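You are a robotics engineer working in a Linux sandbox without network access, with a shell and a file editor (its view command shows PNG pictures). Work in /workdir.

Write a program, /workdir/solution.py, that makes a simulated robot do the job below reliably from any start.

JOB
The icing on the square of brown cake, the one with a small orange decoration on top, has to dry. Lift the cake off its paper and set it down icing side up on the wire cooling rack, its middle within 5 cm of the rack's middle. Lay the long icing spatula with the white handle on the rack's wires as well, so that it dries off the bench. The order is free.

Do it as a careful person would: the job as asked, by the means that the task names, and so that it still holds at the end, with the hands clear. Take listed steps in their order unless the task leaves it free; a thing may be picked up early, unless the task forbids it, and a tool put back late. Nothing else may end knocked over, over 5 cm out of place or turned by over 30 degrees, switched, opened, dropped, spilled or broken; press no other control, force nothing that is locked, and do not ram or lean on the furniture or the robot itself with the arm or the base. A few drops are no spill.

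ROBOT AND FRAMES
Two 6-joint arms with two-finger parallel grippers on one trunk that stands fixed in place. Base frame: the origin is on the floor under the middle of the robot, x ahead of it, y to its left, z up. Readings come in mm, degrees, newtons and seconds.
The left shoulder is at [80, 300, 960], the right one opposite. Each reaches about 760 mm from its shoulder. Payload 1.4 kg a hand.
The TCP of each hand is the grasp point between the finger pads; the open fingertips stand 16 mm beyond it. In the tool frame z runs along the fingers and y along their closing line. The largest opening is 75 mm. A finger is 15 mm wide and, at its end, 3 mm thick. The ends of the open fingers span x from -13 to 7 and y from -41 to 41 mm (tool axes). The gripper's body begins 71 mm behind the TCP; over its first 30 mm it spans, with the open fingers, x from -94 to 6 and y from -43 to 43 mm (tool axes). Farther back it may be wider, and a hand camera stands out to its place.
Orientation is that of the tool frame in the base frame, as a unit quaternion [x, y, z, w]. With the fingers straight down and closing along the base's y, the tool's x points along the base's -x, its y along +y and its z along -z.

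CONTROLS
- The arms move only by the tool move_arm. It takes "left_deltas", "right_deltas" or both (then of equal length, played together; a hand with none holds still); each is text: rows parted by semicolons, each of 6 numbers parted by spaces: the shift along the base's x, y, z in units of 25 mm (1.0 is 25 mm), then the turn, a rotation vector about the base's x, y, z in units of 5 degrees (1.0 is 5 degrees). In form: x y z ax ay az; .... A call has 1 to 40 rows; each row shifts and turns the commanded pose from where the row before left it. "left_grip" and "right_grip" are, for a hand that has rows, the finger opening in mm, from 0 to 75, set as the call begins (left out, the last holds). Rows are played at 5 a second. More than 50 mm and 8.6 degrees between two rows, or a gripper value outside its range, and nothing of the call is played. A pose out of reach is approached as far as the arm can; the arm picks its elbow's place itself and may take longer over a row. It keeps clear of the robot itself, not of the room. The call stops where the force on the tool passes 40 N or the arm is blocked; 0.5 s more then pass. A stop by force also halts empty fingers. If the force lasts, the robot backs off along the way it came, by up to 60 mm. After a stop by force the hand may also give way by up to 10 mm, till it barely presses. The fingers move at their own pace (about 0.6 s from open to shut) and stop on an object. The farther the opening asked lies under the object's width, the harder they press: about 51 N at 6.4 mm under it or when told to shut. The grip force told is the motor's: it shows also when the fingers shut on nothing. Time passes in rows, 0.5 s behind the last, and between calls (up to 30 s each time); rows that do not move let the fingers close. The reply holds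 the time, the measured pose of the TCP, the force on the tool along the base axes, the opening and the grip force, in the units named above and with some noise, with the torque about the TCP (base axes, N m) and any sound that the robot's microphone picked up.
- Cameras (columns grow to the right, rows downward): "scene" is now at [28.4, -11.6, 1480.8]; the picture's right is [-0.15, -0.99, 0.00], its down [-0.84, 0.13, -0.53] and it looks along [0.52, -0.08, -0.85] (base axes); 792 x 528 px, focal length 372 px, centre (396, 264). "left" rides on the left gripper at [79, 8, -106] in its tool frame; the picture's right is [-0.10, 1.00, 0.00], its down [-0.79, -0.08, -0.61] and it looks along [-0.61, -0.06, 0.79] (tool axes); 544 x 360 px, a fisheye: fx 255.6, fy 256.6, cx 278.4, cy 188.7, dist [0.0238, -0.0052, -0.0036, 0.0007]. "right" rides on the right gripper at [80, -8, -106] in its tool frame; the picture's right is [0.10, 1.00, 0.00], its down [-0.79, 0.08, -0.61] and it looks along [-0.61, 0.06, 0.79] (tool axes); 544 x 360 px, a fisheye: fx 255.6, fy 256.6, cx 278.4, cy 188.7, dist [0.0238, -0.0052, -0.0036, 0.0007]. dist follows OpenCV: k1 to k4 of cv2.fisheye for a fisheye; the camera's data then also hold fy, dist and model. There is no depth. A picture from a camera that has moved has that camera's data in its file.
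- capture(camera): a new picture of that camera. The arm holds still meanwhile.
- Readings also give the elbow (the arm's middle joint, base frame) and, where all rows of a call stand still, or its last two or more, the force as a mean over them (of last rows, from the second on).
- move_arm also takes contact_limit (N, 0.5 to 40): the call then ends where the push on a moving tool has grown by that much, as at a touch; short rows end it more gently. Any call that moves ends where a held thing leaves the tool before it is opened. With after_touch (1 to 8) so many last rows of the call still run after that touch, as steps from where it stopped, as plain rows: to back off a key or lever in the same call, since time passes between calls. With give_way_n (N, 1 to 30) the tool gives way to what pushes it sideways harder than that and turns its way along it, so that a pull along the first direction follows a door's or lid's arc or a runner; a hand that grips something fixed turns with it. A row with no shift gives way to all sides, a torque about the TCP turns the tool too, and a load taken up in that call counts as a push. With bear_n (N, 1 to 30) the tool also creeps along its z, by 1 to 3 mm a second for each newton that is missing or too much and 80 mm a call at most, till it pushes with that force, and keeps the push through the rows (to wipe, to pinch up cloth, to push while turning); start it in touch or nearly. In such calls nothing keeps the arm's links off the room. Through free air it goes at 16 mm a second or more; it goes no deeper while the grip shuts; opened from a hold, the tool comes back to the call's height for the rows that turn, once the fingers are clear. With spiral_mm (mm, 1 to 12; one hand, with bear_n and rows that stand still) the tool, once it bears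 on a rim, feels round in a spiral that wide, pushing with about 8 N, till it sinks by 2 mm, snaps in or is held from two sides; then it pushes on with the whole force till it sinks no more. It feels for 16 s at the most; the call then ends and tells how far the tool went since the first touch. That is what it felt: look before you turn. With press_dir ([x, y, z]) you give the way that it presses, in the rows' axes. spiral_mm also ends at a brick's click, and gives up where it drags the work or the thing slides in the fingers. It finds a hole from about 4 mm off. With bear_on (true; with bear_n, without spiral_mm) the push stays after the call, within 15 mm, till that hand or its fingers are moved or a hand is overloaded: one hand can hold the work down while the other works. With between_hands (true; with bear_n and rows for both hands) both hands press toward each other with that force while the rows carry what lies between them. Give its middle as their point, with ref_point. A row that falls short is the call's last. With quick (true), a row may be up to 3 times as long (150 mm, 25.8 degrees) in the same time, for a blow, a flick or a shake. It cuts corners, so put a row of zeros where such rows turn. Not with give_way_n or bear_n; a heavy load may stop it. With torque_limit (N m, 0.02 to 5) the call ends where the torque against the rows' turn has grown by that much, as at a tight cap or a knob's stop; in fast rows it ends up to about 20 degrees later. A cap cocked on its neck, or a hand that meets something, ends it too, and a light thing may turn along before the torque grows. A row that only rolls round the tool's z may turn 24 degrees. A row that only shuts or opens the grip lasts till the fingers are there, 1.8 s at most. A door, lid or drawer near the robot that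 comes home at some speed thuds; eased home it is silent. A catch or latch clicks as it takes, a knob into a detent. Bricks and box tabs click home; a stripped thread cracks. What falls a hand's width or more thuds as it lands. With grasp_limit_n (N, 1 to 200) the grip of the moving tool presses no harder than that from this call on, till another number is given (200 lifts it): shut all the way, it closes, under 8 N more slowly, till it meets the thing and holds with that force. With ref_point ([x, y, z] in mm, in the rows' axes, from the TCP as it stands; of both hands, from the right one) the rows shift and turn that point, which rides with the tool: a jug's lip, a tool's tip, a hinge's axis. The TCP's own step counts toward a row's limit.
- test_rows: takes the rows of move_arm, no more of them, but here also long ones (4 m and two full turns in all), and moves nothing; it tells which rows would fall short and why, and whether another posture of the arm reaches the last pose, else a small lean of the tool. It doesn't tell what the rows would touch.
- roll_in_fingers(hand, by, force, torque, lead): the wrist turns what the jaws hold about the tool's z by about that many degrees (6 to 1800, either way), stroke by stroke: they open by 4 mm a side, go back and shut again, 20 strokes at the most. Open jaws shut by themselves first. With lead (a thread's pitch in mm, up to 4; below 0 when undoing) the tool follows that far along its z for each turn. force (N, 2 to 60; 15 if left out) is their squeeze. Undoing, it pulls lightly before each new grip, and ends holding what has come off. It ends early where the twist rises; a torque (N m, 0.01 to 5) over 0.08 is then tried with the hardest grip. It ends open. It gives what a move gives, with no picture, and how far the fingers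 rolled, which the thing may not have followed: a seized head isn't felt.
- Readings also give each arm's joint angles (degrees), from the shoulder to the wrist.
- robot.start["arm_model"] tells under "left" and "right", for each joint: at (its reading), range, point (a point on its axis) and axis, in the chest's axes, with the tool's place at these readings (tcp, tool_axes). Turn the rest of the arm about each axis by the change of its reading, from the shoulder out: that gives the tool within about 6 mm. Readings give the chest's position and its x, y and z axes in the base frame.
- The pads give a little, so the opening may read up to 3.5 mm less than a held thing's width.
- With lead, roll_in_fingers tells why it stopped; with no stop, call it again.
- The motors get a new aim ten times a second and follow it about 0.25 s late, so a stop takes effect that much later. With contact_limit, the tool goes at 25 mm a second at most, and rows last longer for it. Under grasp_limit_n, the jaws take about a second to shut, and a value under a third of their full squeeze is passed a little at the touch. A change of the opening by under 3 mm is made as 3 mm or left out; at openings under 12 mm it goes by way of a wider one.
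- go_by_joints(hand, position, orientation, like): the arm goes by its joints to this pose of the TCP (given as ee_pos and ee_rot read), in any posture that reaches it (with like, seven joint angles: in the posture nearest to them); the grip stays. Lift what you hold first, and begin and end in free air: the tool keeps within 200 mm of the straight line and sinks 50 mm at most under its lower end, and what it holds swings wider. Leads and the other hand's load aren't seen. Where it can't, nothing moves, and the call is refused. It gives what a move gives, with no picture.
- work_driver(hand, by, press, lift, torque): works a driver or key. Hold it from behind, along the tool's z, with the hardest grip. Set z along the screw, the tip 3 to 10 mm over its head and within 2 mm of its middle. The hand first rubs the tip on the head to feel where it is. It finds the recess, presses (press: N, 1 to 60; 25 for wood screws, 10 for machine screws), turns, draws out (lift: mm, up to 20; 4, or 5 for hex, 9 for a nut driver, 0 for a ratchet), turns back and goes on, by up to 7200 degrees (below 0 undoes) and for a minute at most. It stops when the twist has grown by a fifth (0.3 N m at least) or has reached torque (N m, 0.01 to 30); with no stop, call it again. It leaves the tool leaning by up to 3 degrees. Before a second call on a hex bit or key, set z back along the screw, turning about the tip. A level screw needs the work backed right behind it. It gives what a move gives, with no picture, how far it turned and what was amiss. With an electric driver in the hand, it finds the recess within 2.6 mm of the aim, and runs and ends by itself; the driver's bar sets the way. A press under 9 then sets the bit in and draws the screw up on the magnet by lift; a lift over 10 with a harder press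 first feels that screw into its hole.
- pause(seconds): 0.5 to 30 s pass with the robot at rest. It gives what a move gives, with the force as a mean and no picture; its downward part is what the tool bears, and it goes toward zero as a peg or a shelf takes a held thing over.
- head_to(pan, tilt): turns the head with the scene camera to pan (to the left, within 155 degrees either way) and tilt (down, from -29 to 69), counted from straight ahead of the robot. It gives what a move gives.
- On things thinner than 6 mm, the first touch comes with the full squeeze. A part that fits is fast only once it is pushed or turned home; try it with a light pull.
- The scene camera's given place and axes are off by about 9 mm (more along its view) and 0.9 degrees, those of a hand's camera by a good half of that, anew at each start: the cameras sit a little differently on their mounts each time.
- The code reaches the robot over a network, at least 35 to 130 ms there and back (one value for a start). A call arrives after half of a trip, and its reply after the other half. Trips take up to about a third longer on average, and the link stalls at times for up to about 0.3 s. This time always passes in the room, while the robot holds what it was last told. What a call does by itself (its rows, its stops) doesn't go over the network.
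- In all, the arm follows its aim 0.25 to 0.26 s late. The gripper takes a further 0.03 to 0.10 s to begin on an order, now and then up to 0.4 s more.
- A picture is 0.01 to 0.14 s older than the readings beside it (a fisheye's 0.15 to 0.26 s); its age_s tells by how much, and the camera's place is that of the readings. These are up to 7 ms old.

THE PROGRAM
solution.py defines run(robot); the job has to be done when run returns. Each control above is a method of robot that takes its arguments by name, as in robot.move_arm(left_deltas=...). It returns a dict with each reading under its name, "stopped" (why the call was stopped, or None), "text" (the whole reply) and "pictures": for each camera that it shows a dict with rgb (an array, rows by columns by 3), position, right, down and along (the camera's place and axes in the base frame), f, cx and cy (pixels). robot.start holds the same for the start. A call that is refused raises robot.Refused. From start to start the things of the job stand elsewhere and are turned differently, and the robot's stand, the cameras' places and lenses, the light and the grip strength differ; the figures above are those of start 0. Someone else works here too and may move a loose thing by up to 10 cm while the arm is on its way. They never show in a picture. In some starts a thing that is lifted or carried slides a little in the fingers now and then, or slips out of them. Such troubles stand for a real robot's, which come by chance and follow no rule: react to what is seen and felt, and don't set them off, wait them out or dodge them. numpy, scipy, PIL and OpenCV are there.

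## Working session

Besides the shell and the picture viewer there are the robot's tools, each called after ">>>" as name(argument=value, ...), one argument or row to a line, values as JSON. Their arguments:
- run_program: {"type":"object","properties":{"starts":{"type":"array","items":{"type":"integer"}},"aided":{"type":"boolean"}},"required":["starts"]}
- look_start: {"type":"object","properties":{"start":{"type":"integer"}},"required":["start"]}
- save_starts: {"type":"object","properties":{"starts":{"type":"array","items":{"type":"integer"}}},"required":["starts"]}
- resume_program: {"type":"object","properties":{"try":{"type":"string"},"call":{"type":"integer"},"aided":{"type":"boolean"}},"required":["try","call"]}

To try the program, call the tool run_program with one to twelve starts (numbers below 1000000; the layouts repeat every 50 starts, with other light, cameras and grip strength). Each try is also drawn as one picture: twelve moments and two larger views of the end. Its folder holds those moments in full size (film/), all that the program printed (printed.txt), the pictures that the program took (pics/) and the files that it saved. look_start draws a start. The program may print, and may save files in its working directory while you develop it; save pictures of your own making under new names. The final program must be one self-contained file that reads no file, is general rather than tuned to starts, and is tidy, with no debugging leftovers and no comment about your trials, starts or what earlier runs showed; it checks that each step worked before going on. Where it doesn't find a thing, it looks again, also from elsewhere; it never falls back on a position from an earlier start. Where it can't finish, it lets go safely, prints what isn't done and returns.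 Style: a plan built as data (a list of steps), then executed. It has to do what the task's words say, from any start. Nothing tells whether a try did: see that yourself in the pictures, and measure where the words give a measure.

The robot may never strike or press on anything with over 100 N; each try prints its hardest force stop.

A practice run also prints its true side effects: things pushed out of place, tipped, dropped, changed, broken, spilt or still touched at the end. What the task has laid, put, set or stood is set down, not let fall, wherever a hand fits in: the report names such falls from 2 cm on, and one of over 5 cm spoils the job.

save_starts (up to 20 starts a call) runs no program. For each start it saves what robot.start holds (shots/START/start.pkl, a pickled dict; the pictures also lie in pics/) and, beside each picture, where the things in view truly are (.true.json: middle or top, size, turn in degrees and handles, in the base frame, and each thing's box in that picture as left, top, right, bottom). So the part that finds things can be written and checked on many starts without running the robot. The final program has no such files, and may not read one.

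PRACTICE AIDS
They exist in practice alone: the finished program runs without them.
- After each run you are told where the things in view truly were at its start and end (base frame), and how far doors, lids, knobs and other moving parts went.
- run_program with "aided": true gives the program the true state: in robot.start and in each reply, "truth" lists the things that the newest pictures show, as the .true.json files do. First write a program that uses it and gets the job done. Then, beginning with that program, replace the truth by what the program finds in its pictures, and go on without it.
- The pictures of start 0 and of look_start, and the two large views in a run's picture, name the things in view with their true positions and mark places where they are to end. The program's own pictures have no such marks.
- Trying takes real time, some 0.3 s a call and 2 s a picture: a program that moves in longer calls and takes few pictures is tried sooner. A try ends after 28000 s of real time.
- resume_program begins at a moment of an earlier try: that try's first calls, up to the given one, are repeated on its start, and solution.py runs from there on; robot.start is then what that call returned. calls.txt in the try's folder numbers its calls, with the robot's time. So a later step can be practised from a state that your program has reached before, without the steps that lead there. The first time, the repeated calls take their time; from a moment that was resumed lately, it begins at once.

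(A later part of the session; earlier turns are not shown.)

```bash
cd /workdir; cat dev/p_cam.py dev/p_scene.py dev/p_hand.py
```

```text
# ----------------------------------------------------------------- cameras

class View:
    """A picture together with the camera's place and lens."""

    def __init__(self, picture):
        self.rgb = picture["rgb"].astype(np.float32)
        self.position = np.array(picture["position"], float)
        self.axes = np.array([picture["right"], picture["down"], picture["along"]], float)
        self.focal = np.array([picture["f"], picture.get("fy", picture["f"])])
        self.centre = np.array([picture["cx"], picture["cy"]]) - 0.5
        self.dist = picture["dist"] if picture.get("model") == "fisheye" else None

    def project(self, points):
        local = (np.asarray(points) - self.position) @ self.axes.T
        radius = np.maximum(np.hypot(local[..., 0], local[..., 1]), 1e-9)
        if self.dist is None:
            scale = 1 / np.maximum(local[..., 2], 1.0)
        else:
            angle = np.arctan2(radius, local[..., 2])
            scale = angle * np.polyval([*self.dist[::-1], 1.0], angle ** 2) / radius
        return self.centre + self.focal * local[..., :2] * scale[..., None]


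def sample(image, pixels):
    """Interpolated values of an image at (column, row) places; zero outside it."""
    flat = np.asarray(pixels, np.float32).reshape(-1, pixels.shape[-2], 2)
    values = cv2.remap(image, flat, None, cv2.INTER_LINEAR)
    return values.reshape(pixels.shape[:-1] + image.shape[2:])


def ramp(values, zero, one):
    return np.clip((values - zero) / (one - zero), 0, 1).astype(np.float32)


# ------------------------------------------- finding things from the head

Place = namedtuple("Place", "pos yaw score roll", defaults=[1.0, 0.0])


def outside(place, half, points):
    """How far points lie outside a thing's rectangle; below zero if they are inside."""
    excess = np.abs((points - place.pos) @ turn(place.yaw * UP))[..., :2] - half
    return np.linalg.norm(np.maximum(excess, 0), axis=-1) + np.minimum(excess.max(axis=-1), 0)


def along(place, distances):
    """Points on a thing's long axis."""
    return place.pos + np.multiply.outer(distances, heading(place.yaw))


def apart(a, b):
    return np.hypot(a[0] - b[0], a[1] - b[1])


def top_view(view, image, centre, radius, cell, z):
    """An image as seen from above on the level z; rows run along x, columns along y."""
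    steps = np.arange(-radius, radius + 1) * cell
    x, y = np.meshgrid(centre[0] + steps, centre[1] + steps, indexing="ij")
    return sample(image, view.project(np.dstack([x, y, np.full_like(x, z)])))


def closed(image, size):
    """An image with its dark gaps under `size` pixels filled."""
    return cv2.morphologyEx(image, cv2.MORPH_CLOSE, np.ones((size, size)))


class Overview:
    """A head-camera picture, searched with flat templates of the three things.

    A template is a list of layers (colour map, height, patches); a patch
    (x0, x1, y0, y1, weight) adds the map's weighted mean over that rectangle.
    """

    WORKSPACE = (np.array([620.0, 0.0, BENCH_Z]), 560.0)

    def __init__(self, view):
        self.view = view
        red, blue = view.rgb[..., 0], view.rgb[..., 2]
        grey = (blue + 2) / (red + 8)
        bench = top_view(view, np.dstack([red, grey]), self.WORKSPACE[0], 30, 10.0, BENCH_Z)
        wooden = (bench[..., 1] < 0.33) & (bench[..., 0] > 60)
        light = np.median(bench[..., 0][wooden]) if wooden.any() else 200.0
        level = red / light
        self.pale = ramp(grey, 0.35, 0.55) * ramp(level, 0.6, 0.85)
        self.dark = ramp(level, 0.55, 0.35) * ramp(grey, 0.15, 0.3)
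        self.crumb = closed(ramp(level, 0.85, 0.65) * ramp(grey, 0.35, 0.22), 3)
        self.orange = ramp(level, 0.7, 0.95) * ramp(blue / (closed(blue, 21) + 1), 0.85, 0.65) * closed(self.pale, 21)
        glint = (blue + closed(-blue, 5)) / light
        wire = ramp(closed(glint, 7), 0.08, 0.2)
        self.wire_not_wood = wire - (1 - wire) * ramp(grey, 0.45, 0.3)
        self.glint = ramp(glint, 0.05, 0.3)

    def match(self, layers, centre, span, cell, yaws):
        """Best place of a template within `span` of a centre, among some yaws."""
        size = max(np.hypot(x, y) for layer in layers for p in layer[2] for x in p[:2] for y in p[2:4])
        half, reach = int(size / cell) + 2, int(span / cell)
        x, y = np.mgrid[-half:half + 1, -half:half + 1].astype(np.float32) * cell
        maps = [top_view(self.view, image, centre, half + reach, cell, centre[2] + z) for image, z, _ in layers]
        best = Place(centre, 0.0, -np.inf)
        for yaw in yaws:
            cos, sin, _ = heading(yaw).astype(np.float32)
            u, v = cos * x + sin * y, cos * y - sin * x
            score = 0
            for seen, (_, _, patches) in zip(maps, layers):
                kernel = 0
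                for x0, x1, y0, y1, weight in patches:
                    depth = np.minimum(np.minimum(u - x0, x1 - u), np.minimum(v - y0, y1 - v))
                    patch = ramp(depth, -cell / 2, cell / 2)
                    kernel = kernel + patch * np.float32(weight / patch.sum())
                score = score + cv2.matchTemplate(seen, kernel, cv2.TM_CCORR)
            if score.max() > best.score:
                row, column = np.unravel_index(score.argmax(), score.shape)
                best = Place(centre + cell * np.array([row - reach, column - reach, 0]), wrap(yaw), float(score.max()))
        return best

    def refine(self, layers, place):
        return self.match(layers, place.pos, 10, 1.5, place.yaw + np.arange(-5, 5.5))

    def search(self, layers, yaws, rack=None):
        """Search the workspace; what is seen over the rack stands on the rack's level."""
        place = self.match(layers, *self.WORKSPACE, 4.0, yaws)
        eye = self.view.position
        raised = eye + (place.pos - eye) * (RACK_Z - eye[2]) / (BENCH_Z - eye[2])
        if rack and outside(rack, RACK_HALF, raised) < 0:
            place = place._replace(pos=raised)
        return self.refine(layers, place)

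    def rack(self):
        (a, b), z = RACK_HALF, RACK_Z - BENCH_Z
        layers = [(self.wire_not_wood, z, [(-a, a, -b, b, 0.5), *frame(a, b, 0, 20, -0.25)]),
                  (self.glint, z, frame(a, b, -5, 1, 0.25))]
        place = self.search(layers, range(0, 180, 4))
        return place._replace(pos=at_height(place.pos, RACK_Z))

    def spatula(self, rack):
        def bar(span, half, weight):
            return [(*span, 2 - half, half - 2, weight), (*span, half + 5, half + 20, -weight / 2),
                    (*span, -half - 20, -half - 5, -weight / 2)]

        ends = [(x, x + 15, -9, 9, -0.05) for x in (HANDLE_SPAN[0] - 22, HANDLE_SPAN[1] + 10)]
        layers = [(self.pale, np.mean(HANDLE_HEIGHTS) - 3, bar(HANDLE_SPAN, HANDLE_HALF_WIDTH, 0.6) + ends),
                  (self.dark, BLADE_TIP_HEIGHT / 2, bar((0, SPATULA_HALF[0]), SPATULA_HALF[1], 0.4))]
        return self.search(layers, range(0, 360, 4), rack)

    def cake(self, rack):
        a, b = CAKE_HALF
        layers = [(self.pale, CAKE_HEIGHT, frame(a, b, -14, 0, 0.5) + frame(a, b, 3, 11, -0.15)),
                  (self.orange, DECORATION_HEIGHT, [(-10, 10, -10, 10, 0.3)]),
                  (self.crumb, 0.75 * CRUMB_HEIGHT, frame(a, b, -4, 4, 0.3)),
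                  (self.crumb, 0.25 * CRUMB_HEIGHT, frame(a, b, -4, 4, 0.3) + [(-10, 10, -10, 10, -0.3)])]
        return self.search(layers, range(0, 180, 6), rack)


def frame(a, b, inner, outer, weight):
    """Four patches along a rectangle's sides, from `inner` to `outer` mm outside it."""
    return [(a + inner, a + outer, -b, b, weight / 4), (-a - outer, -a - inner, -b, b, weight / 4),
            (-a, a, b + inner, b + outer, weight / 4), (-a, a, -b - outer, -b - inner, weight / 4)]


class Head:
    """The head camera, whose mounting error is learnt from what the hands measure."""

    GAZES = [(0, 46), (-20, 52), (20, 52), (0, 62), (0, 34)]
    MOUNT_SPREAD = np.array([6.0, 6.0, 9.0, 0.7, 0.7, 0.7])

    def __init__(self, robot):
        self.robot, self.gaze = robot, None
        self.mount, self.cov = np.zeros(6), np.diag(self.MOUNT_SPREAD ** 2)

    def view(self, picture, mount):
        view = View(picture)
        view.position += mount[:3] @ view.axes
        view.axes = turn(mount[3:]) @ view.axes
        return view

    def overviews(self):
        """Yield a new picture for each gaze in turn, for as long as the caller asks."""
        for gaze in self.GAZES:
            if gaze != self.gaze:
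                self.robot.head_to(pan=gaze[0], tilt=gaze[1])
                self.gaze = gaze
            self.picture = self.robot.capture(camera="scene")["pictures"]["scene"]
            yield Overview(self.view(self.picture, self.mount))

    def learn(self, seen, measured):
        """Take in that a point which the head put at `seen` is at `measured` for a hand."""
        measured = at_height(measured, seen[2])
        now = self.view(self.picture, self.mount)
        slopes = np.array([self.view(self.picture, self.mount + nudge).project(measured) - now.project(measured)
                           for nudge in 0.1 * np.eye(6)]).T / 0.1
        surprise = now.project(seen) - now.project(measured)
        weight = np.linalg.inv(slopes @ self.cov @ slopes.T + 2.0 ** 2 * np.eye(2))
        if surprise @ weight @ surprise < 4.0 ** 2:
            gain = self.cov @ slopes.T @ weight
            self.mount, self.cov = self.mount + gain @ surprise, self.cov - gain @ slopes @ self.cov


# --------------------------------------- fitting outlines in hand pictures

# How the colour changes across an edge, from inside a thing to outside it.
BRIGHTER = (0.6, 0.6, 0.2)
LESS_BROWN = (0.2, 0.6, 0.8)
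LESS_ORANGE = (-0.7, 0.6, 0.6)
LESS_PALE = (0.2, -0.2, -1.0)
ANY_CHANGE = (0.0, 0.0, 0.0)

Edge = namedtuple("Edge", "start end inside change slack")     # slack: mm it may lie off the model


class Outline:
    """Points along model edges, as they appear in a picture."""

    def __init__(self, edges, to_pixels, spacing=3.0):
        rows = []
        for edge in edges:
            start, end = np.array(edge.start, float), np.array(edge.end, float)
            length = np.linalg.norm(end - start)
            count = max(1, round(length / spacing))
            rows += [(start + (end - start) * (i + 0.5) / count, (end - start) / length, *edge[2:])
                     for i in range(count)]
        self.points, tangents, inside, self.change, self.slack = map(np.array, zip(*rows))
        self.pixels = to_pixels(self.points)
        normals = (to_pixels(self.points + tangents) - self.pixels) @ [[0, 1], [-1, 0]]
        normals /= np.linalg.norm(normals, axis=1, keepdims=True) + 1e-9
        self.normals = normals * np.sign(np.sum(normals * (self.pixels - to_pixels(inside)), axis=1))[:, None]

    def contrast(self, image, shifts, gap):
        """Expected colour change across each point, for each shift of the points."""
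        outer, inner = (sample(image, self.pixels + shifts + s * gap * self.normals) for s in (1, -1))
        rise = np.where(self.change.any(axis=1), np.sum((outer - inner) * self.change, axis=-1),
                        0.7 * np.linalg.norm(outer - inner, axis=-1))
        return rise / (30 + 0.25 * (outer + inner).mean(axis=-1))

    def best_shift(self, image, span):
        steps = np.arange(-span, span + 1, 2.0)
        shifts = np.stack(np.meshgrid(steps, steps), axis=-1).reshape(-1, 1, 2)
        score = np.tanh(self.contrast(cv2.GaussianBlur(image, (0, 0), 2), shifts, 4)).mean(axis=1)
        return shifts[score.argmax(), 0]

    def offsets(self, image, reach):
        """How far outward the picture's edge lies from each point, and how clear it is."""
        steps = np.arange(-reach, reach + 0.1, 0.25)
        contrast = self.contrast(image, steps[:, None, None] * self.normals, 1.25)
        best = (contrast * np.exp(-0.5 * (steps / reach) ** 2)[:, None]).argmax(axis=0)
        return steps[best], ramp(contrast[best, np.arange(len(best))], 0.08, 0.3)


class Estimate:
    """Pose parameters with their covariance, improved by fitting edges in pictures."""

    def __init__(self, mean, spread):
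        self.mean, self.cov = np.array(mean, float), np.diag(np.square(spread))

    def loosen(self, spread):
        self.cov = self.cov + np.diag(np.square(spread))

    def fit(self, image, edges, project, span, needed):
        """Update from one picture if the `needed` share of the outline is found in it.

        edges(params) lists the model's visible edges; project(params, points) draws them.
        """
        prior, params = np.linalg.inv(self.cov), self.mean.copy()
        for reach in (None, 9, 7, 5, 4, 3, 3):
            outline = Outline(edges(params), lambda points: project(params, points))
            if reach is None:
                offsets = outline.normals @ outline.best_shift(image, span)
                clear, noise = 1.0, 4.0
            else:
                offsets, clear = outline.offsets(image, reach)
                noise = 0.15 * reach + 1.3 * outline.slack
            moved = [project(params + nudge, outline.points) for nudge in 0.1 * np.eye(len(params))]
            slopes = np.sum((np.array(moved) - outline.pixels) * outline.normals, axis=2).T / 0.1
            step, misfit = np.zeros(len(params)), 0.0
            for _ in range(5):
                weights = clear / (noise ** 2 + misfit ** 2) / 4 * np.ones(len(offsets))
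                information = prior + slopes.T @ (slopes * weights[:, None])
                step = np.linalg.solve(information, slopes.T @ (weights * offsets) + prior @ (self.mean - params))
                misfit = offsets - slopes @ step
            params = params + step
        self.share = float(np.mean(clear * (np.abs(misfit) < 1.5 * noise)))
        if self.share >= needed:
            self.mean, self.cov = params, np.linalg.inv(information)
        return self.share >= needed


FINGER_INNER = [(7, 0, 16), (-6, 0, 15), (-40, 0, -35)]
FINGER_OUTER = [(7, 0, 16), (7, 2.5, 16), (7, 7.3, -11), (7, 17.4, -35)]


def finger_edges(opening):
    """Outline of the fingers in the tool frame, as the hand's camera sees them."""
    edges = []
    for sign in (1, -1):
        def placed(point):
            return np.array([point[0], sign * (point[1] + opening / 2), point[2]])
        for line in (FINGER_INNER, FINGER_OUTER):
            edges += [Edge(placed(a), placed(b), placed((3, 2, -15)), BRIGHTER, 0.2) for a, b in zip(line, line[1:])]
    return edges


def cake_edges(eye):
    """Outline of the cake, in its own frame, as seen from `eye`."""
    a, b = CAKE_HALF
    corners = np.array([(a, b, 0), (-a, b, 0), (-a, -b, 0), (a, -b, 0)])
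    facing = [eye[1] > b, eye[0] < -a, eye[1] < -b, eye[0] > a]
    top, crumb, middle = CAKE_HEIGHT * UP, CRUMB_HEIGHT * UP, CAKE_HEIGHT / 2 * UP
    edges = []
    for i in range(4):
        start, end = corners[i], corners[(i + 1) % 4]
        if facing[i]:
            edges.append(Edge(start, end, middle, LESS_BROWN, 0.4))
            edges.append(Edge(start + crumb, end + crumb, start, LESS_BROWN, 2.0))
        if facing[i] != (eye[2] > CAKE_HEIGHT):
            edges.append(Edge(start + top, end + top, middle, ANY_CHANGE, 0.8))
        if facing[i] != facing[i - 1]:
            edges.append(Edge(start, start + crumb, middle, LESS_BROWN, 0.5))
    centre, radii = DECORATION_HEIGHT * UP, np.array(DECORATION_RADII)
    sight = (centre - eye) / radii
    side = heading(bearing(sight) - 90)
    rise = np.cross(side, sight / np.linalg.norm(sight))
    arc = [centre + radii * (np.cos(t) * side + np.sin(t) * rise) for t in np.radians(np.arange(-30, 211, 12))]
    return edges + [Edge(p, q, centre, LESS_ORANGE, 4.0) for p, q in zip(arc, arc[1:])]


def spatula_edges(eye):
    """Outline of the spatula, in its own frame, as seen from above."""
    (rear, front), (low, high), (tip, half) = HANDLE_SPAN, HANDLE_HEIGHTS, SPATULA_HALF
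    handle, blade = ((rear + front) / 2, 0, (low + high) / 2), (tip / 2, 0, BLADE_TIP_HEIGHT / 2)
    edges = [Edge((front, -9, high + 4), (front, 9, high + 4), handle, LESS_PALE, 1.0),
             Edge((tip, -7, BLADE_TIP_HEIGHT), (tip, 7, BLADE_TIP_HEIGHT), blade, BRIGHTER, 1.0)]
    for sign in (1, -1):
        edges += [Edge((rear, sign * HANDLE_HALF_WIDTH, low), (front, sign * HANDLE_HALF_WIDTH, high),
                       handle, LESS_PALE, 1.2),
                  Edge((15, sign * half, 1), (tip - 15, sign * half, BLADE_TIP_HEIGHT - 1), blade, BRIGHTER, 0.4)]
    return edges


class Hand(Arm):
    """An arm with the camera on its gripper."""

    mount_shift = None

    def view(self):
        """A new picture, its camera placed in the tool frame by where the fingers appear."""
        view = View(self.robot.capture(camera=self.side)["pictures"][self.side])
        view.position, view.axes = (view.position - self.pos) @ self.rot, view.axes @ self.rot
        if self.mount_shift is None:
            shift = Estimate(np.zeros(3), [4.0, 4.0, 4.0])
            if not shift.fit(view.rgb, lambda _: finger_edges(self.width),
                             lambda params, points: view.project(points + params), 26, 0.55):
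                raise Failed(f"the {self.side} camera does not show the fingers")
            self.mount_shift = shift.mean
        view.position = view.position - self.mount_shift
        return view


# A grip in a thing's own frame: the fingers point toward yaw and stop `back` mm short of `at`.
Grip = namedtuple("Grip", "at yaw pitch back")


class Sighting(Estimate):
    """Where a thing is for one hand.

    The parameters are its position, its lean and yaw, and the turn by which the
    tool's true axes differ from the arm's readings.
    """

    DRIFT = np.array([1.5, 1.5, 1.5, 0.1, 0.1, 0.3, 0.4, 0.4, 0.4])

    def __init__(self, hand, edges, place):
        super().__init__([*place.pos, 0, 0, place.yaw, 0, 0, 0], [20, 20, 10, 0.3, 0.3, 3, 2, 3, 2])
        self.hand, self.edges, self.level = hand, edges, place.pos[2]

    @staticmethod
    def axes(params):
        return turn([0, 0, params[5]]) @ turn([params[3], params[4], 0])

    @property
    def place(self):
        return Place(at_height(self.mean, self.level), self.mean[5])

    def moved_to(self, place):
        moved = copy(self)
        moved.mean = np.r_[place.pos + (self.mean[2] - self.level) * UP, place.roll, 0, place.yaw, self.mean[6:]]
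        moved.level = place.pos[2]
        return moved

    def look(self, span):
        """Take a picture and fit the thing within `span` pixels of where it is expected."""
        hand, view = self.hand, self.hand.view()

        def project(params, points):
            return view.project((points @ self.axes(params).T + params[:3] - hand.pos) @ hand.rot @ turn(params[6:]))

        def edges(params):
            eye = hand.pos + hand.rot @ turn(params[6:]) @ view.position
            return self.edges((eye - params[:3]) @ self.axes(params))

        self.loosen(self.DRIFT)
        return self.fit(view.rgb, edges, project, span, 0.6)

    def tool_pose(self, grip, back=0.0, up=0.0):
        """The readings at which the hand truly has this grip, or stands off from it."""
        axes = self.axes(self.mean)
        pos = self.mean[:3] + axes @ (grip.at - (grip.back + back) * heading(grip.yaw)) + up * UP
        return pos, axes @ tool_axes(grip.yaw, grip.pitch) @ turn(self.mean[6:]).T

    def reaches(self, grip, back=0.0, up=0.0):
        return self.hand.reaches(*self.tool_pose(grip, back, up))

    def shortfall(self, grip, back=0.0, up=0.0):
        """How much farther back the hand has to stay to be within the arm's reach."""
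        return next((more for more in range(120) if self.reaches(grip, back + more, up)), np.inf)
```

```bash
cd /workdir; cat dev/x_dbg.py dev/d.sh dev/t19.py dev/lib.py dev/list.py; ls runs; ls shots | wc -l
```

```text
# ---- development logging
np.set_printoptions(precision=1, suppress=True, linewidth=200)
_f = open('dbg.txt', 'w')
def _log(*a): print(*a, file=_f, flush=True)
def _pl(p): return p and f"{p.pos} {p.yaw:.0f} s{p.score:.2f}"
_T = {}
def _wrap(cls, name, after):
    f = getattr(cls, name)
    def g(self, *a, **k):
        r = f(self, *a, **k); after(self, r, *a); return r
    g.__name__ = name; setattr(cls, name, g)
_wrap(Overview, 'rack', lambda s, r, *a: _log('   rack', _pl(r)))
_wrap(Overview, 'cake', lambda s, r, *a: _log('   cake', _pl(r)))
_wrap(Overview, 'spatula', lambda s, r, *a: _log('   spat', _pl(r)))
_wrap(Head, 'learn', lambda s, r, *a: _log('   learn', a[0], a[1], s.mount))
_wrap(Sighting, 'look', lambda s, r, *a: _log('   look', _N[0], f'{s.share:.2f}', s.mean, 'rel', (s.hand.pos - s.mean[:3]) @ s.axes(s.mean), _T.get('cake' if s.edges is cake_edges else 'tula', '')))
_wrap(Arm, 'move', lambda s, r, *a: _log('      mv', _N[0], s.side[0], a[0], 'err', s.pos - a[0], turn_between(a[1], s.rot), 'el', s.posture[3], 'w', s.width, f'{s.lag[0]:.2f}'))
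_wrap(Arm, 'grip', lambda s, r, *a: _log('   grip', a, s.width))
_wrap(Transfer, 'choose', lambda s, r, *a: _log('   way', s.hand.side, s.grip, [_pl(p) for p in s.route]))
_perform = perform
def perform(robot, action):
    _log(action.__name__.upper(), 'call', _N[0], {k: v for k, v in _T.items()} or '')
    _T.clear()
    ok = _perform(robot, action)
    if not ok: _log('FAILED')
    return ok
_N = [0]
class _R:
    def __init__(s, r): s.r = r
    def __getattr__(s, n):
        f = getattr(s.r, n)
        if n in ('start', 'Refused'): return f
        def g(**k):
            _N[0] += 1
            r = f(**k)
            for t in r.get('truth') or []:
                if 'centre' in t and t['name'] in ('pumpkin cake', 'icing spatula'): _T[t['name'][-4:]] = t['centre']
            if r.get('stopped'): _log('   STOP', r['stopped'])
            for l in r['text'].split('\n'):
                if 'sound' in l.lower() or 'heard' in l.lower(): _log('   SOUND', l)
            return r
        return g
_run = run
def run(robot): _run(_R(robot))
# usage: d.sh run from to [grep -v pattern]
sed 's/  */ /g; s/\[ /[/g; s/\. / /g; s/\.\]/]/g; s/ \]/]/g; s/\.0,/,/g; s/\.0\]/]/g' /workdir/runs/$1/dbg.txt | sed -n "/$2/,/$3/p" | grep -v -E "${4:-NOTHING}" | cut -c1-140
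exec(open('dev/lib.py').read())
class R: pass
np.set_printoptions(precision=0)
for s,d,T in shots():
    if any(k not in T for k in('cooling rack','pumpkin cake','icing spatula')): continue
    if s not in (6,8,12,14,15,16,22,24,27,28,30,31,34): continue
    r=R(); r.start=d; j=Job(r)
    P=lambda k,z,y=None: Place(at_height(T[k]['centre'],z),T[k].get('yaw',y))
    j.places=dict(rack=P('cooling rack',918),cake=P('pumpkin cake',900,10.5),spatula=P('icing spatula',900))
    t=time.time(); c=CakeTransfer(j); c.choose_hand(); c.choose_way()
    o=f"{s} {c.hand.side[0]} p{c.grip.pitch} h{c.grip.at[2]:.0f} draw {c.sighting.shortfall(c.grip)} miss {apart(c.route[0].pos,j.places['rack'].pos):.0f}"
    j.places['cake']=c.route[0]
    if not j.cake_is_placed():
        c=CakeTransfer(j); c.choose_hand(); c.choose_way(); j.places['cake']=c.route[0]; o+=f" then {c.hand.side[0]} p{c.grip.pitch} draw {c.sighting.shortfall(c.grip)}"
    o+=f' {time.time()-t:.1f}s'; t=time.time()
    try:
        c=SpatulaTransfer(j); c.choose_hand(); c.choose_way()
        print(o,'|',c.hand.side[0],c.grip.at[0],c.grip[1:3],c.route[-1].roll,len(c.route),f"{j.places['spatula'].yaw:.0f}->{wrap(c.route[-1].yaw):.0f}",c.route[-1].pos[:2],c.route[-2].pos-c.route[-1].pos,spatula_margins(c.route[-1],j.places['rack'],j.places['cake']),f'{time.time()-t:.1f}s')
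    except Failed as e: print(o,e)
import glob,pickle,json,sys,time
from PIL import Image
for f in ('head','p_arm','p_cam','p_scene','p_hand','p_task'):
    try: src=open(f'/workdir/dev/{f}.py').read()
    except FileNotFoundError: continue
    exec(compile(src,f'/workdir/dev/{f}.py','exec'))
np.set_printoptions(precision=2, suppress=True, linewidth=200)
def logs(pat='00[56]'):
    for f in sorted(glob.glob(f'/workdir/runs/{pat}_start*/log.pkl')):
        D=pickle.load(open(f,'rb')); T={}
        for e in D['log']:
            for t in e['truth'] or []:
                if 'centre' in t: T[t['name']]=t
        yield f.split('/')[-2],{e['tag']:e for e in D['log']},T,D
def shots():
    for s in range(50):
        try: d=pickle.load(open(f'/workdir/shots/{s}/start.pkl','rb'))
        except FileNotFoundError: continue
        T={}
        for c in ('scene','left','right'):
            for t in json.load(open(f'/workdir/shots/{s}/pics/000_{c}.true.json'))['things']:
                if 'centre' in t: T[t['name']]=t
        yield s,d,T
def grid(ims,cols,out='/workdir/dev/v.png'):
    ims=[np.clip(i,0,255).astype(np.uint8) for i in ims]; ims=[np.dstack([i]*3) if i.ndim==2 else i for i in ims]
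    while len(ims)%cols: ims.append(ims[0]*0)
    Image.fromarray(np.vstack([np.hstack(ims[i:i+cols]) for i in range(0,len(ims),cols)])).save(out)
def loadpic(path):
    c=json.load(open(path[:-4]+'.json')); c['rgb']=np.array(Image.open(path).convert('RGB')); return c
import json,pickle,glob,os,numpy as np
from PIL import Image
ss=sorted(int(s) for s in os.listdir('shots'))
for s in ss:
    d=pickle.load(open(f'shots/{s}/start.pkl','rb'))
    t=json.load(open(f'shots/{s}/pics/000_scene.true.json'))['things']
    o=f"{s} head {d['head pan, tilt']} ch {d['chest position']} L {d['left_ee_pos']}"
    print(o)
    for x in t:
        if x['name']=='pumpkin cake':
            c=np.array(x['corners']); e=np.roll(c,-1,0)-c
            print('   cake',x['centre'],x['top_z'],np.round(np.linalg.norm(e,axis=1)),round(np.degrees(np.arctan2(e[0,1],e[0,0]))))
        elif x['name'] in('cooling rack','icing spatula'):
            if 'centre' in x: print('  ',x['name'],x['centre'],x['size'],x['yaw'],x['tilt'],x['foot_top_z'])
    print('   ',[x['name'] for x in t if x['name'] not in ('pumpkin cake','cooling rack','icing spatula')])
for k in range(0,len(ss),6):
    W=Image.new('RGB',(792*2,528*3))
    for i,s in enumerate(ss[k:k+6]):
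        d=pickle.load(open(f'shots/{s}/start.pkl','rb'))
        W.paste(Image.fromarray(d['pictures']['scene']['rgb']),(792*(i%2),528*(i//2)))
    W.save(f'dev/m{k//6}.png')
003_start0
004_start0
005_start1
005_start2
005_start5
005_start6
006_start0
006_start1
006_start10
006_start13
006_start15
006_start17
006_start23
006_start26
006_start3
006_start31
006_start7
006_start8
007_start10
007_start17
007_start8
008_start0
008_start8
009_start0
009_start8
010_start0
010_start15
011_start0
011_start5
011_start8
012_start15
012_start8
013_start15
013_start27
013_start6
013_start8
35
```

```bash
cd /workdir; sh dev/d.sh 013_start8 ^SURVEY ^GIVE_UP | head -90
```

```text
SURVEY call 0 
 mv 1 l [302.8 298.1 1050] err [28.1 -1.1 -4.4] [0.1 -5.8 -0.1] el 81.9 w 74.9 0.17
 mv 2 l [240 460 1050] err [-0.9 0.6 0.5] [0.5 0.2 0.3] el 95.9 w 74.9 0.21
 mv 4 r [306.7 -300.3 1050] err [24 0.4 -4.8] [0 -5 -0] el 82.4 w 74.9 0.17
 mv 5 r [240 -460 1050] err [-0.1 0.3 0] [-0.2 -0 -0] el 95.9 w 74.9 0.23
 rack [605.5 38.5 918] 110 s0.86
 cake [761.5 392 900] 12 s0.98
 spat [537.5 -300 900] -21 s0.94
CHOOSE_HAND call 8 {'cake': [773, 403, 925], 'tula': [552, -288, 915]}
 way left Grip(at=array([0., 0., 25]), yaw=0, pitch=56, back=10) ['[605.5 38.5 918] -26 s1.00']
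MEASURE call 8 
 mv 9 l [497.4 335.9 1050] err [-2.3 2.2 -3.2] [-0.2 0.4 0] el 106.5 w 74.9 0.40
 mv 10 l [497.4 335.9 980] err [-0.7 -0.7 -2.2] [0 0.4 -0.1] el 119.7 w 74.9 0.37
 look 11 1.00 [774.4 404.9 884.3 0 -0 12.1 0.6 -3.7 0.1] rel [-286.1 -9.7 93.7] [773, 403, 925]
 cake [761.5 392 900] 12 s0.98
 mv 13 l [613.1 370.1 969.2] err [-0.2 1.5 -0.5] [-0 0.2 0.4] el 84.2 w 74.9 0.33
 look 14 1.00 [774.8 403.2 887.1 0 -0.1 11.5 0.8 -3.9 0.3] rel [-164.8 1.4 81.9] [773, 403, 925]
 mv 15 l [676.8 383.2 947] err [-0.9 0.4 1.1] [0 0.3 0.4] el 61.5 w 74.9 0.34
 look 16 0.98 [775.7 401.9 887.2 -0 -0.2 11.1 0.7 -3.2 0.7] rel [-101.2 1.2 61.2] [773, 403, 925]
 learn [761.5 392 900] [775.7 401.9 900] [-0.7 -1.4 -1.1 -0.3 0.2 -0.1]
 rack [614.5 42.5 918] 110 s0.84
 cake [1177.5 313.5 900] -3 s0.65
 spat [543 -297.5 900] -21 s0.94
CHOOSE_WAY call 17 {'cake': [773, 403, 925], 'tula': [552, -288, 915]}
 way left Grip(at=array([0 , 0 , 34.3]), yaw=0, pitch=60, back=18) ['[614.5 42.5 918] -25 s1.00']
DRAW_NEAR call 17 
 mv 18 l [715.7 390.2 922.3] err [0.1 2.6 1.5] [0 -0 0.1] el 54.8 w 74.9 0.25
 look 19 0.90 [777.4 401.6 887.3 -0 -0.2 11 0.8 -3.2 0.9] rel [-62 3.1 36.7] [773, 403, 925]
 mv 20 l [717.4 389.9 922.4] err [0.3 0.4 2] [0.3 -0.3 -0.1] el 54.7 w 74.9 0.25
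 look 21 0.90 [778.2 398.7 886.6 -0 -0.2 11 0.8 -3.1 1] rel [-60.8 3.3 38.1] [773, 403, 925]
 mv 22 l [718.2 387 921.6] err [0 0.6 0.3] [-0.1 -0.1 0.1] el 54.6 w 74.9 0.28
 look 23 0.91 [778.5 398.4 886.6 -0 -0.2 11.1 0.8 -3.1 1] rel [-61.1 0.9 35.5] [773, 403, 925]
 mv 24 l [733.2 389.6 920.7] err [0 0.2 0.9] [0.3 -0.1 -0.2] el 44.5 w 74.9 0.28
 look 25 0.90 [779.4 398.7 887.2 -0 -0.2 11.1 0.8 -3.1 1] rel [-47 0.1 34.6] [773, 403, 925]
 mv 26 l [745 392 921.4] err [-2 1.5 1.9] [0.1 -0.1 -0.2] el 33.6 w 74.9 0.22
 look 27 0.83 [781.4 401.2 888.4 -0 -0.2 11.1 0.7 -3 0.9] rel [-39 -0.1 35] [773, 403, 925]
 grip (56,) 55.2
 mv 30 l [727.3 390.7 925.7] err [0.6 -1.2 -3.4] [0 -0.2 -0.2] el 49.0 w 55.2 0.21
 grip (75,) 74.9
 look 33 0.79 [769.2 396.7 887.1 -0 -0 11.1 0.6 -3 0.9] rel [-42.1 1.5 35.2] [765, 402, 925]
 mv 34 l [744.7 391.9 921.4] err [-1.1 0.2 2.2] [-0 -0.2 0] el 32.6 w 74.9 0.22
 look 35 0.82 [772.7 395 888.4 0 -0 10.3 0.8 -3.3 1] rel [-29.1 2.4 35.2] [765, 402, 925]
 STOP stopped in row 3 (left hand): the held thing left the tool; the commanded pose is now the measured one
FAILED
GIVE_UP call 36 {'cake': [766, 402, 925], 'tula': [552, -288, 915]}
SURVEY call 41 {'cake': [764, 402, 925], 'tula': [552, -288, 915]}
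 mv 42 l [686.6 379.7 1050] err [-1.6 -0.5 -1.1] [-0.2 0.7 -0.1] el 31.2 w 74.9 0.22
 mv 43 l [240 460 1050] err [-2.6 -1.7 -0.9] [-0.5 0.6 -0] el 96.0 w 74.9 0.20
 rack [614.5 42.5 918] 110 s0.84
 cake [767 401.5 900] 11 s0.95
 spat [543 -297.5 900] -21 s0.94
CHOOSE_HAND call 45 {'cake': [764, 402, 925], 'tula': [552, -288, 915]}
 way left Grip(at=array([0., 0., 25]), yaw=0, pitch=56, back=10) ['[614.5 42.5 918] -25 s1.00']
MEASURE call 45 
 mv 46 l [502 350 1050] err [-1.3 -1.4 -3.8] [0.1 0.8 -0.1] el 104.7 w 74.9 0.09
 mv 47 l [502 350 980] err [-0.8 -0.6 -1.7] [-0 0.3 -0.2] el 118.7 w 74.9 0.10
 look 48 1.00 [767.4 405.4 885.6 -0 -0 11.7 0.4 -4.1 0.3] rel [-272 -0.7 92.8] [764, 402, 925]
 cake [767 401.5 900] 11 s0.96
 mv 50 l [605.8 371.9 970.6] err [-1.3 -2.8 -0.6] [-0.3 0.2 -0.2] el 86.7 w 74.9 0.17
 look 51 0.95 [767.8 402.4 886.2 -0 -0.1 11.4 0.9 -3.7 0.7] rel [-166.6 -0.5 84.1] [764, 402, 925]
 mv 52 l [669.8 382.7 946.1] err [-0.8 0.5 0.1] [0.2 0.1 0] el 65.9 w 74.9 0.17
 look 53 0.79 [770.4 401.5 887.6 0 -0.2 11.4 1.3 -3.4 0.6] rel [-102.8 2.1 59] [764, 402, 925]
 learn [767 401.5 900] [770.4 401.5 900] [-0.6 -1.6 -1 -0.4 0.2 -0.1]
 rack [614.5 43 918] 110 s0.84
 cake [1176 317.5 900] 87 s0.65
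 spat [543 -297.5 900] -21 s0.94
CHOOSE_WAY call 54 {'cake': [764, 402, 925], 'tula': [552, -288, 915]}
 way left Grip(at=array([0 , 0 , 34.3]), yaw=0, pitch=60, back=18) ['[614.5 43 918] -25 s1.00']
DRAW_NEAR call 54 
 mv 55 l [710.5 389.4 922.7] err [2.2 2.4 3.1] [0.2 -0.5 0.2] el 56.9 w 74.9 0.17
 mv 56 l [709.6 388.5 921.4] err [0.8 -0.4 -1.9] [-0.1 0.1 -0.1] el 58.2 w 74.9 0.16
 look 57 0.78 [770.4 397.6 887 -0 -0.2 10.8 1.8 -3.3 1.2] rel [-60.6 1.9 32.6] [764, 402, 925]
 mv 58 l [710.4 386.2 922.1] err [-2.3 1.7 -4.8] [0.2 0.9 0.1] el 58.3 w 74.9 0.21
 mv 59 l [711.3 385.5 924.1] err [1.4 0.2 3.5] [0 -0.2 0.1] el 56.5 w 74.9 0.20
 mv 60 l [710.4 385.7 921.9] err [-0.7 1.5 -2.5] [-0.2 0.3 -0.1] el 58.4 w 74.9 0.12
 look 61 0.83 [770.1 399 886.8 -0 -0.2 10.8 1.9 -3.3 1.3] rel [-61.5 -0.3 32.7] [764, 402, 925]
 mv 62 l [724.9 390.4 921] err [-0.7 0.1 1.1] [-0.2 0.2 0] el 49.0 w 74.9 0.12
 look 63 0.76 [770.3 400 886.9 -0 -0.2 10.9 1.8 -3.2 1.3] rel [-47 -0.6 35.3] [764, 402, 925]
 mv 64 l [743.7 394.9 921.1] err [1.3 0.6 1.3] [0 -0.1 0] el 29.8 w 74.9 0.11
 look 65 0.81 [772.4 398.2 887.8 -0 -0.2 10.5 2 -3.3 1.5] rel [-27.3 2.3 34.7] [764, 402, 925]
 STOP stopped in row 3 (left hand): the held thing left the tool; the commanded pose is now the measured one
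FAILED
GIVE_UP call 66 {'cake': [764, 402, 925], 'tula': [552, -288, 915]}
SURVEY call 71 {'cake': [764, 402, 925], 'tula': [552, -288, 915]}
 mv 72 l [689.5 381.3 1050] err [-1.9 0 -6.8] [0.1 1 0.1] el 33.8 w 74.9 0.09
 mv 73 l [240 460 1050] err [-0.7 -2.1 0.6] [0 -0 -0.3] el 96.1 w 74.9 0.19
 rack [614.5 43 918] 110 s0.84
 cake [768 401.5 900] 11 s0.96
 spat [543 -297.5 900] -21 s0.94
CHOOSE_HAND call 75 {'cake': [764, 402, 925], 'tula': [552, -288, 915]}
```

View /workdir/start0/pics/000_scene.png

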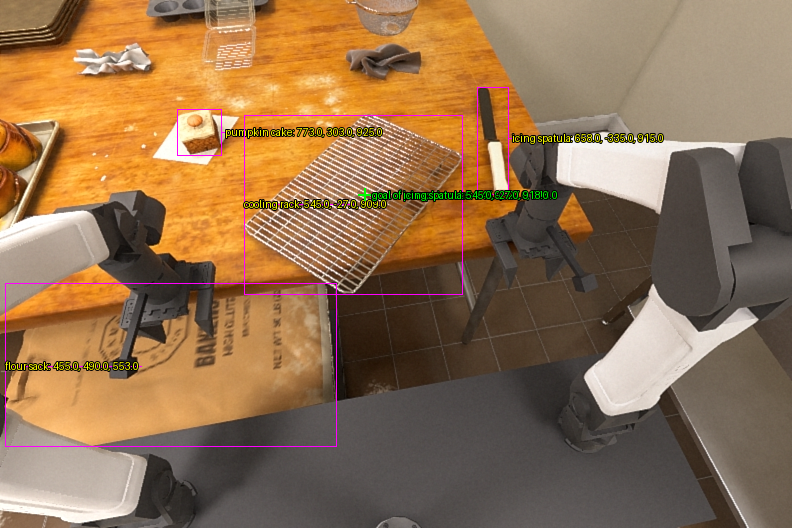

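```bash
cd /workdir; sh dev/d.sh 013_start15 ^CHOOSE_WAY ^GIVE_UP | head -75; cat runs/013_start15/printed.txt | head -8; cat runs/013_start27/printed.txt | head -8
```

```text
CHOOSE_WAY call 17 {'cake': [773, 203, 925], 'tula': [570, -402, 915]}
 way left Grip(at=array([0 , 0 , 34.3]), yaw=0, pitch=60, back=18) ['[622.1 -132 918] -38 s1.00']
DRAW_NEAR call 17 
 mv 18 l [711 190.4 933.4] err [-0.9 1.5 0.8] [-0.1 -0.1 0.1] el 54.7 w 75.0 0.08
 look 19 0.94 [771.4 201.1 898.4 -0 -0.1 10 1.7 0.1 1.2] rel [-61.9 1.6 35.9] [773, 203, 925]
 mv 20 l [711.3 190.5 933.6] err [-0.9 -0.1 0.7] [0.1 -0 -0.1] el 54.5 w 75.0 0.07
 look 21 0.93 [771.5 200.1 898.4 -0 -0.1 10 1.6 0.1 1.3] rel [-61.8 1 35.9] [773, 203, 925]
 mv 22 l [711.3 189.5 933.6] err [-0 0.5 1] [-0.3 -0.2 0] el 54.2 w 75.0 0.11
 look 23 0.94 [771.5 199.6 898.7 -0 -0.1 9.9 1.5 0.1 1.3] rel [-60.9 0.9 36] [773, 203, 925]
 mv 24 l [726.2 191.7 932.9] err [-1.7 -0.6 2.6] [-0.2 -0.1 -0.2] el 45.7 w 75.0 0.12
 look 25 0.95 [771.4 201.1 898.7 -0 -0.1 9.9 1.3 0.2 1.2] rel [-47.8 -1.8 36.9] [773, 203, 925]
 mv 26 l [740.8 195.8 932.9] err [-0.8 -1.8 1.9] [-0.2 -0.1 0] el 31.7 w 75.0 0.18
 look 27 0.85 [771.1 201.4 898.8 -0 -0.1 9.9 1.3 0.2 1.2] rel [-31.9 -2 36] [773, 203, 925]
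 STOP stopped in row 2 (left hand): the held thing left the tool; the commanded pose is now the measured one
FAILED
GIVE_UP call 28 {'cake': [776, 202, 925], 'tula': [570, -402, 915]}
CHOOSE_WAY call 46 {'cake': [775, 202, 925], 'tula': [570, -402, 915]}
 way left Grip(at=array([0 , 0 , 34.3]), yaw=0, pitch=60, back=18) ['[622.1 -132 918] -38 s1.00']
DRAW_NEAR call 46 
 mv 47 l [714.8 189.6 932.5] err [-2.3 2.4 0.1] [0.3 0.4 0.5] el 52.9 w 75.0 0.35
 look 48 0.93 [774.8 202 898 -0 -0.1 11.7 0.8 0.5 0.6] rel [-62.9 2.9 34.7] [775, 202, 925]
 mv 49 l [715 189.6 933.2] err [1.8 -0.8 4.4] [-0 -0.7 0.3] el 51.4 w 75.0 0.33
 mv 50 l [714.3 189.9 931.4] err [1.7 0 2.4] [-0.1 -0.3 0.1] el 52.2 w 75.0 0.32
 look 51 0.92 [774.6 201.8 898.6 -0 -0.1 11.7 0.7 0.6 0.7] rel [-59.7 0.2 35.4] [775, 202, 925]
 mv 52 l [729.5 192.5 932.8] err [-0.2 0.7 1.7] [0 -0.2 0.1] el 42.9 w 75.0 0.30
 look 53 0.89 [774.4 201.2 898.7 -0 -0.1 11.7 0.7 0.6 0.8] rel [-45.7 1.3 35.9] [775, 202, 925]
 mv 54 l [741 194.3 932.9] err [-0.3 1.3 2.4] [0.1 -0.2 0.1] el 31.7 w 75.0 0.27
 look 55 0.91 [774 200.5 898.9 -0 -0.1 11.6 0.7 0.6 0.8] rel [-33.5 1.9 36.5] [775, 202, 925]
 STOP stopped in row 2 (left hand): the held thing left the tool; the commanded pose is now the measured one
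FAILED
GIVE_UP call 56 {'cake': [776, 204, 925], 'tula': [570, -402, 915]}
CHOOSE_WAY call 74 {'cake': [775, 203, 925], 'tula': [570, -402, 915]}
 way left Grip(at=array([0 , 0 , 34.3]), yaw=0, pitch=60, back=18) ['[620 -139.7 918] -38 s1.00']
DRAW_NEAR call 74 
 mv 75 l [715.8 190.9 931.8] err [-0.2 1.5 1.7] [0.1 0.1 0] el 52.3 w 74.8 0.13
 look 76 0.89 [775.6 201.8 897.8 -0 -0.1 10.3 1.6 0.7 1.2] rel [-60.6 1.4 35.8] [775, 203, 925]
 mv 77 l [715.5 191 933] err [0.1 -1.1 -0.7] [0.1 0 -0.1] el 52.6 w 74.8 0.08
 look 78 0.90 [775.4 199.8 898.2 -0 -0.1 10.3 1.6 0.7 1.2] rel [-60.5 0.9 34.2] [775, 203, 925]
 mv 79 l [730 191.6 932.4] err [-1.5 -0.9 2.2] [0 -0 -0.2] el 43.4 w 74.8 0.12
 look 80 0.88 [774.6 202 898.6 -0 -0.1 10.3 1.3 0.7 1.1] rel [-47.3 -2.9 36.1] [775, 203, 925]
 mv 81 l [742.1 196.1 932.8] err [-0.7 -0.6 2] [-0.1 -0.2 0.1] el 32.8 w 74.8 0.16
 look 82 0.82 [774.4 202.2 898.9 -0 -0.1 10.3 1.3 0.7 1.1] rel [-33.6 -0.7 36] [775, 203, 925]
 STOP stopped in row 3 (left hand): the held thing left the tool; the commanded pose is now the measured one
FAILED
GIVE_UP call 83 {'cake': [778, 204, 925], 'tula': [570, -402, 915]}
CHOOSE_WAY call 101 {'cake': [777, 203, 925], 'tula': [570, -402, 915]}
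 way left Grip(at=array([0 , 0 , 34.3]), yaw=0, pitch=60, back=18) ['[620 -139.7 918] -38 s1.00']
DRAW_NEAR call 101 
 mv 102 l [718.7 190.1 931.7] err [1.2 -0.3 1.5] [-0.2 -0.1 0.1] el 49.9 w 74.6 0.14
 look 103 0.84 [778.2 201.6 897.9 -0 -0.2 10.5 1.7 0.7 1.1] rel [-59.3 -1 35.5] [777, 203, 925]
 mv 104 l [718.1 190.4 933] err [1.3 -0.1 -0.8] [-0.2 -0.1 -0.2] el 50.6 w 74.6 0.11
 look 105 0.85 [777.8 201.6 898.9 -0 -0.1 10.5 1.6 0.8 1.1] rel [-59.4 -0.4 33.5] [777, 203, 925]
 mv 106 l [732.5 193.2 933.1] err [0.1 -0.5 1.8] [-0.2 -0.3 -0] el 41.4 w 74.6 0.11
 look 107 0.83 [777.5 201.4 898.4 -0 -0.1 10.5 1.6 0.8 1.2] rel [-45.7 -0.4 36.6] [777, 203, 925]
 mv 108 l [742.1 194.8 932.6] err [-0.4 -0.4 2.8] [-0.2 -0.2 -0] el 32.1 w 74.6 0.12
 look 109 0.79 [776.6 202.1 898.6 -0 -0.2 10.5 1.5 0.8 1.2] rel [-35.7 -1.3 36.8] [777, 203, 925]
 STOP stopped in row 3 (left hand): the held thing left the tool; the commanded pose is now the measured one
FAILED
GIVE_UP call 110 {'cake': [778, 203, 925], 'tula': [570, -402, 915]}
CHOOSE_WAY call 129 {'cake': [778, 204, 925], 'tula': [570, -402, 915]}
 way left Grip(at=array([0 , 0 , 34.3]), yaw=0, pitch=60, back=18) ['[620 -139.7 918] -38 s1.00']
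DRAW_NEAR call 129 
 mv 130 l [719.4 191 931.8] err [-1 -0.7 0.3] [-0.1 -0 0.4] el 51.2 w 75.0 0.26
 look 131 0.83 [778.5 203.3 897.9 -0 -0.1 11.3 1 0.8 0.9] rel [-61.4 -1 34.4] [778, 204, 925]
 mv 132 l [718.6 191.4 933] err [-0.4 0.3 -0.5] [0.1 0.1 0.3] el 50.9 w 75.0 0.28
 look 133 0.84 [778.6 202.7 898.6 -0 -0.1 11.2 0.9 0.8 0.9] rel [-61.3 1 34] [778, 204, 925]
 mv 134 l [718.7 190.8 933.8] err [0.8 0.3 0.7] [0 -0.4 0.1] el 51.2 w 75.0 0.28
 look 135 0.83 [778.5 202.7 899.1 -0 -0.1 11.2 0.9 0.8 0.9] rel [-60 0 35.6] [778, 204, 925]
 mv 136 l [733.3 193.8 933.2] err [-0.3 0.5 3.3] [-0.3 -0.3 0.1] el 41.2 w 75.0 0.26
 look 137 0.78 [777.7 202.6 898.4 -0 -0.1 11.2 0.9 0.8 0.9] rel [-45.4 0.5 38.2] [778, 204, 925]
 mv 138 l [742.3 195.6 932.6] err [-0.6 0.9 2.7] [-0.4 -0.2 0.2] el 32.9 w 75.0 0.21
 look 139 0.86 [777.1 201.4 898.6 -0 -0.1 11.2 1 0.9 0.9] rel [-35.6 2 36.8] [778, 204, 925]
 grip (56,) 55.2
 mv 142 l [723.1 192.1 936.9] err [2.1 0.9 -1.4] [0.1 -0.1 -0.2] el 48.3 w 55.2 0.27
 grip (75,) 75.0
draw_near: stopped in row 2 (left hand): the held thing left the tool; the commanded pose is now the measured one
draw_near: stopped in row 2 (left hand): the held thing left the tool; the commanded pose is now the measured one
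draw_near: stopped in row 3 (left hand): the held thing left the tool; the commanded pose is now the measured one
draw_near: stopped in row 3 (left hand): the held thing left the tool; the commanded pose is now the measured one
take: the fingers have not closed on the cake
Traceback (most recent call last):
draw_near: stopped in row 3 (left hand): the held thing left the tool; the commanded pose is now the measured one
draw_near: stopped in row 3 (left hand): the held thing left the tool; the commanded pose is now the measured one
draw_near: stopped in row 3 (left hand): the held thing left the tool; the commanded pose is now the measured one
draw_near: stopped in row 3 (left hand): the held thing left the tool; the commanded pose is now the measured one
draw_near: stopped in row 2 (left hand): the held thing left the tool; the commanded pose is now the measured one
Traceback (most recent call last):
```

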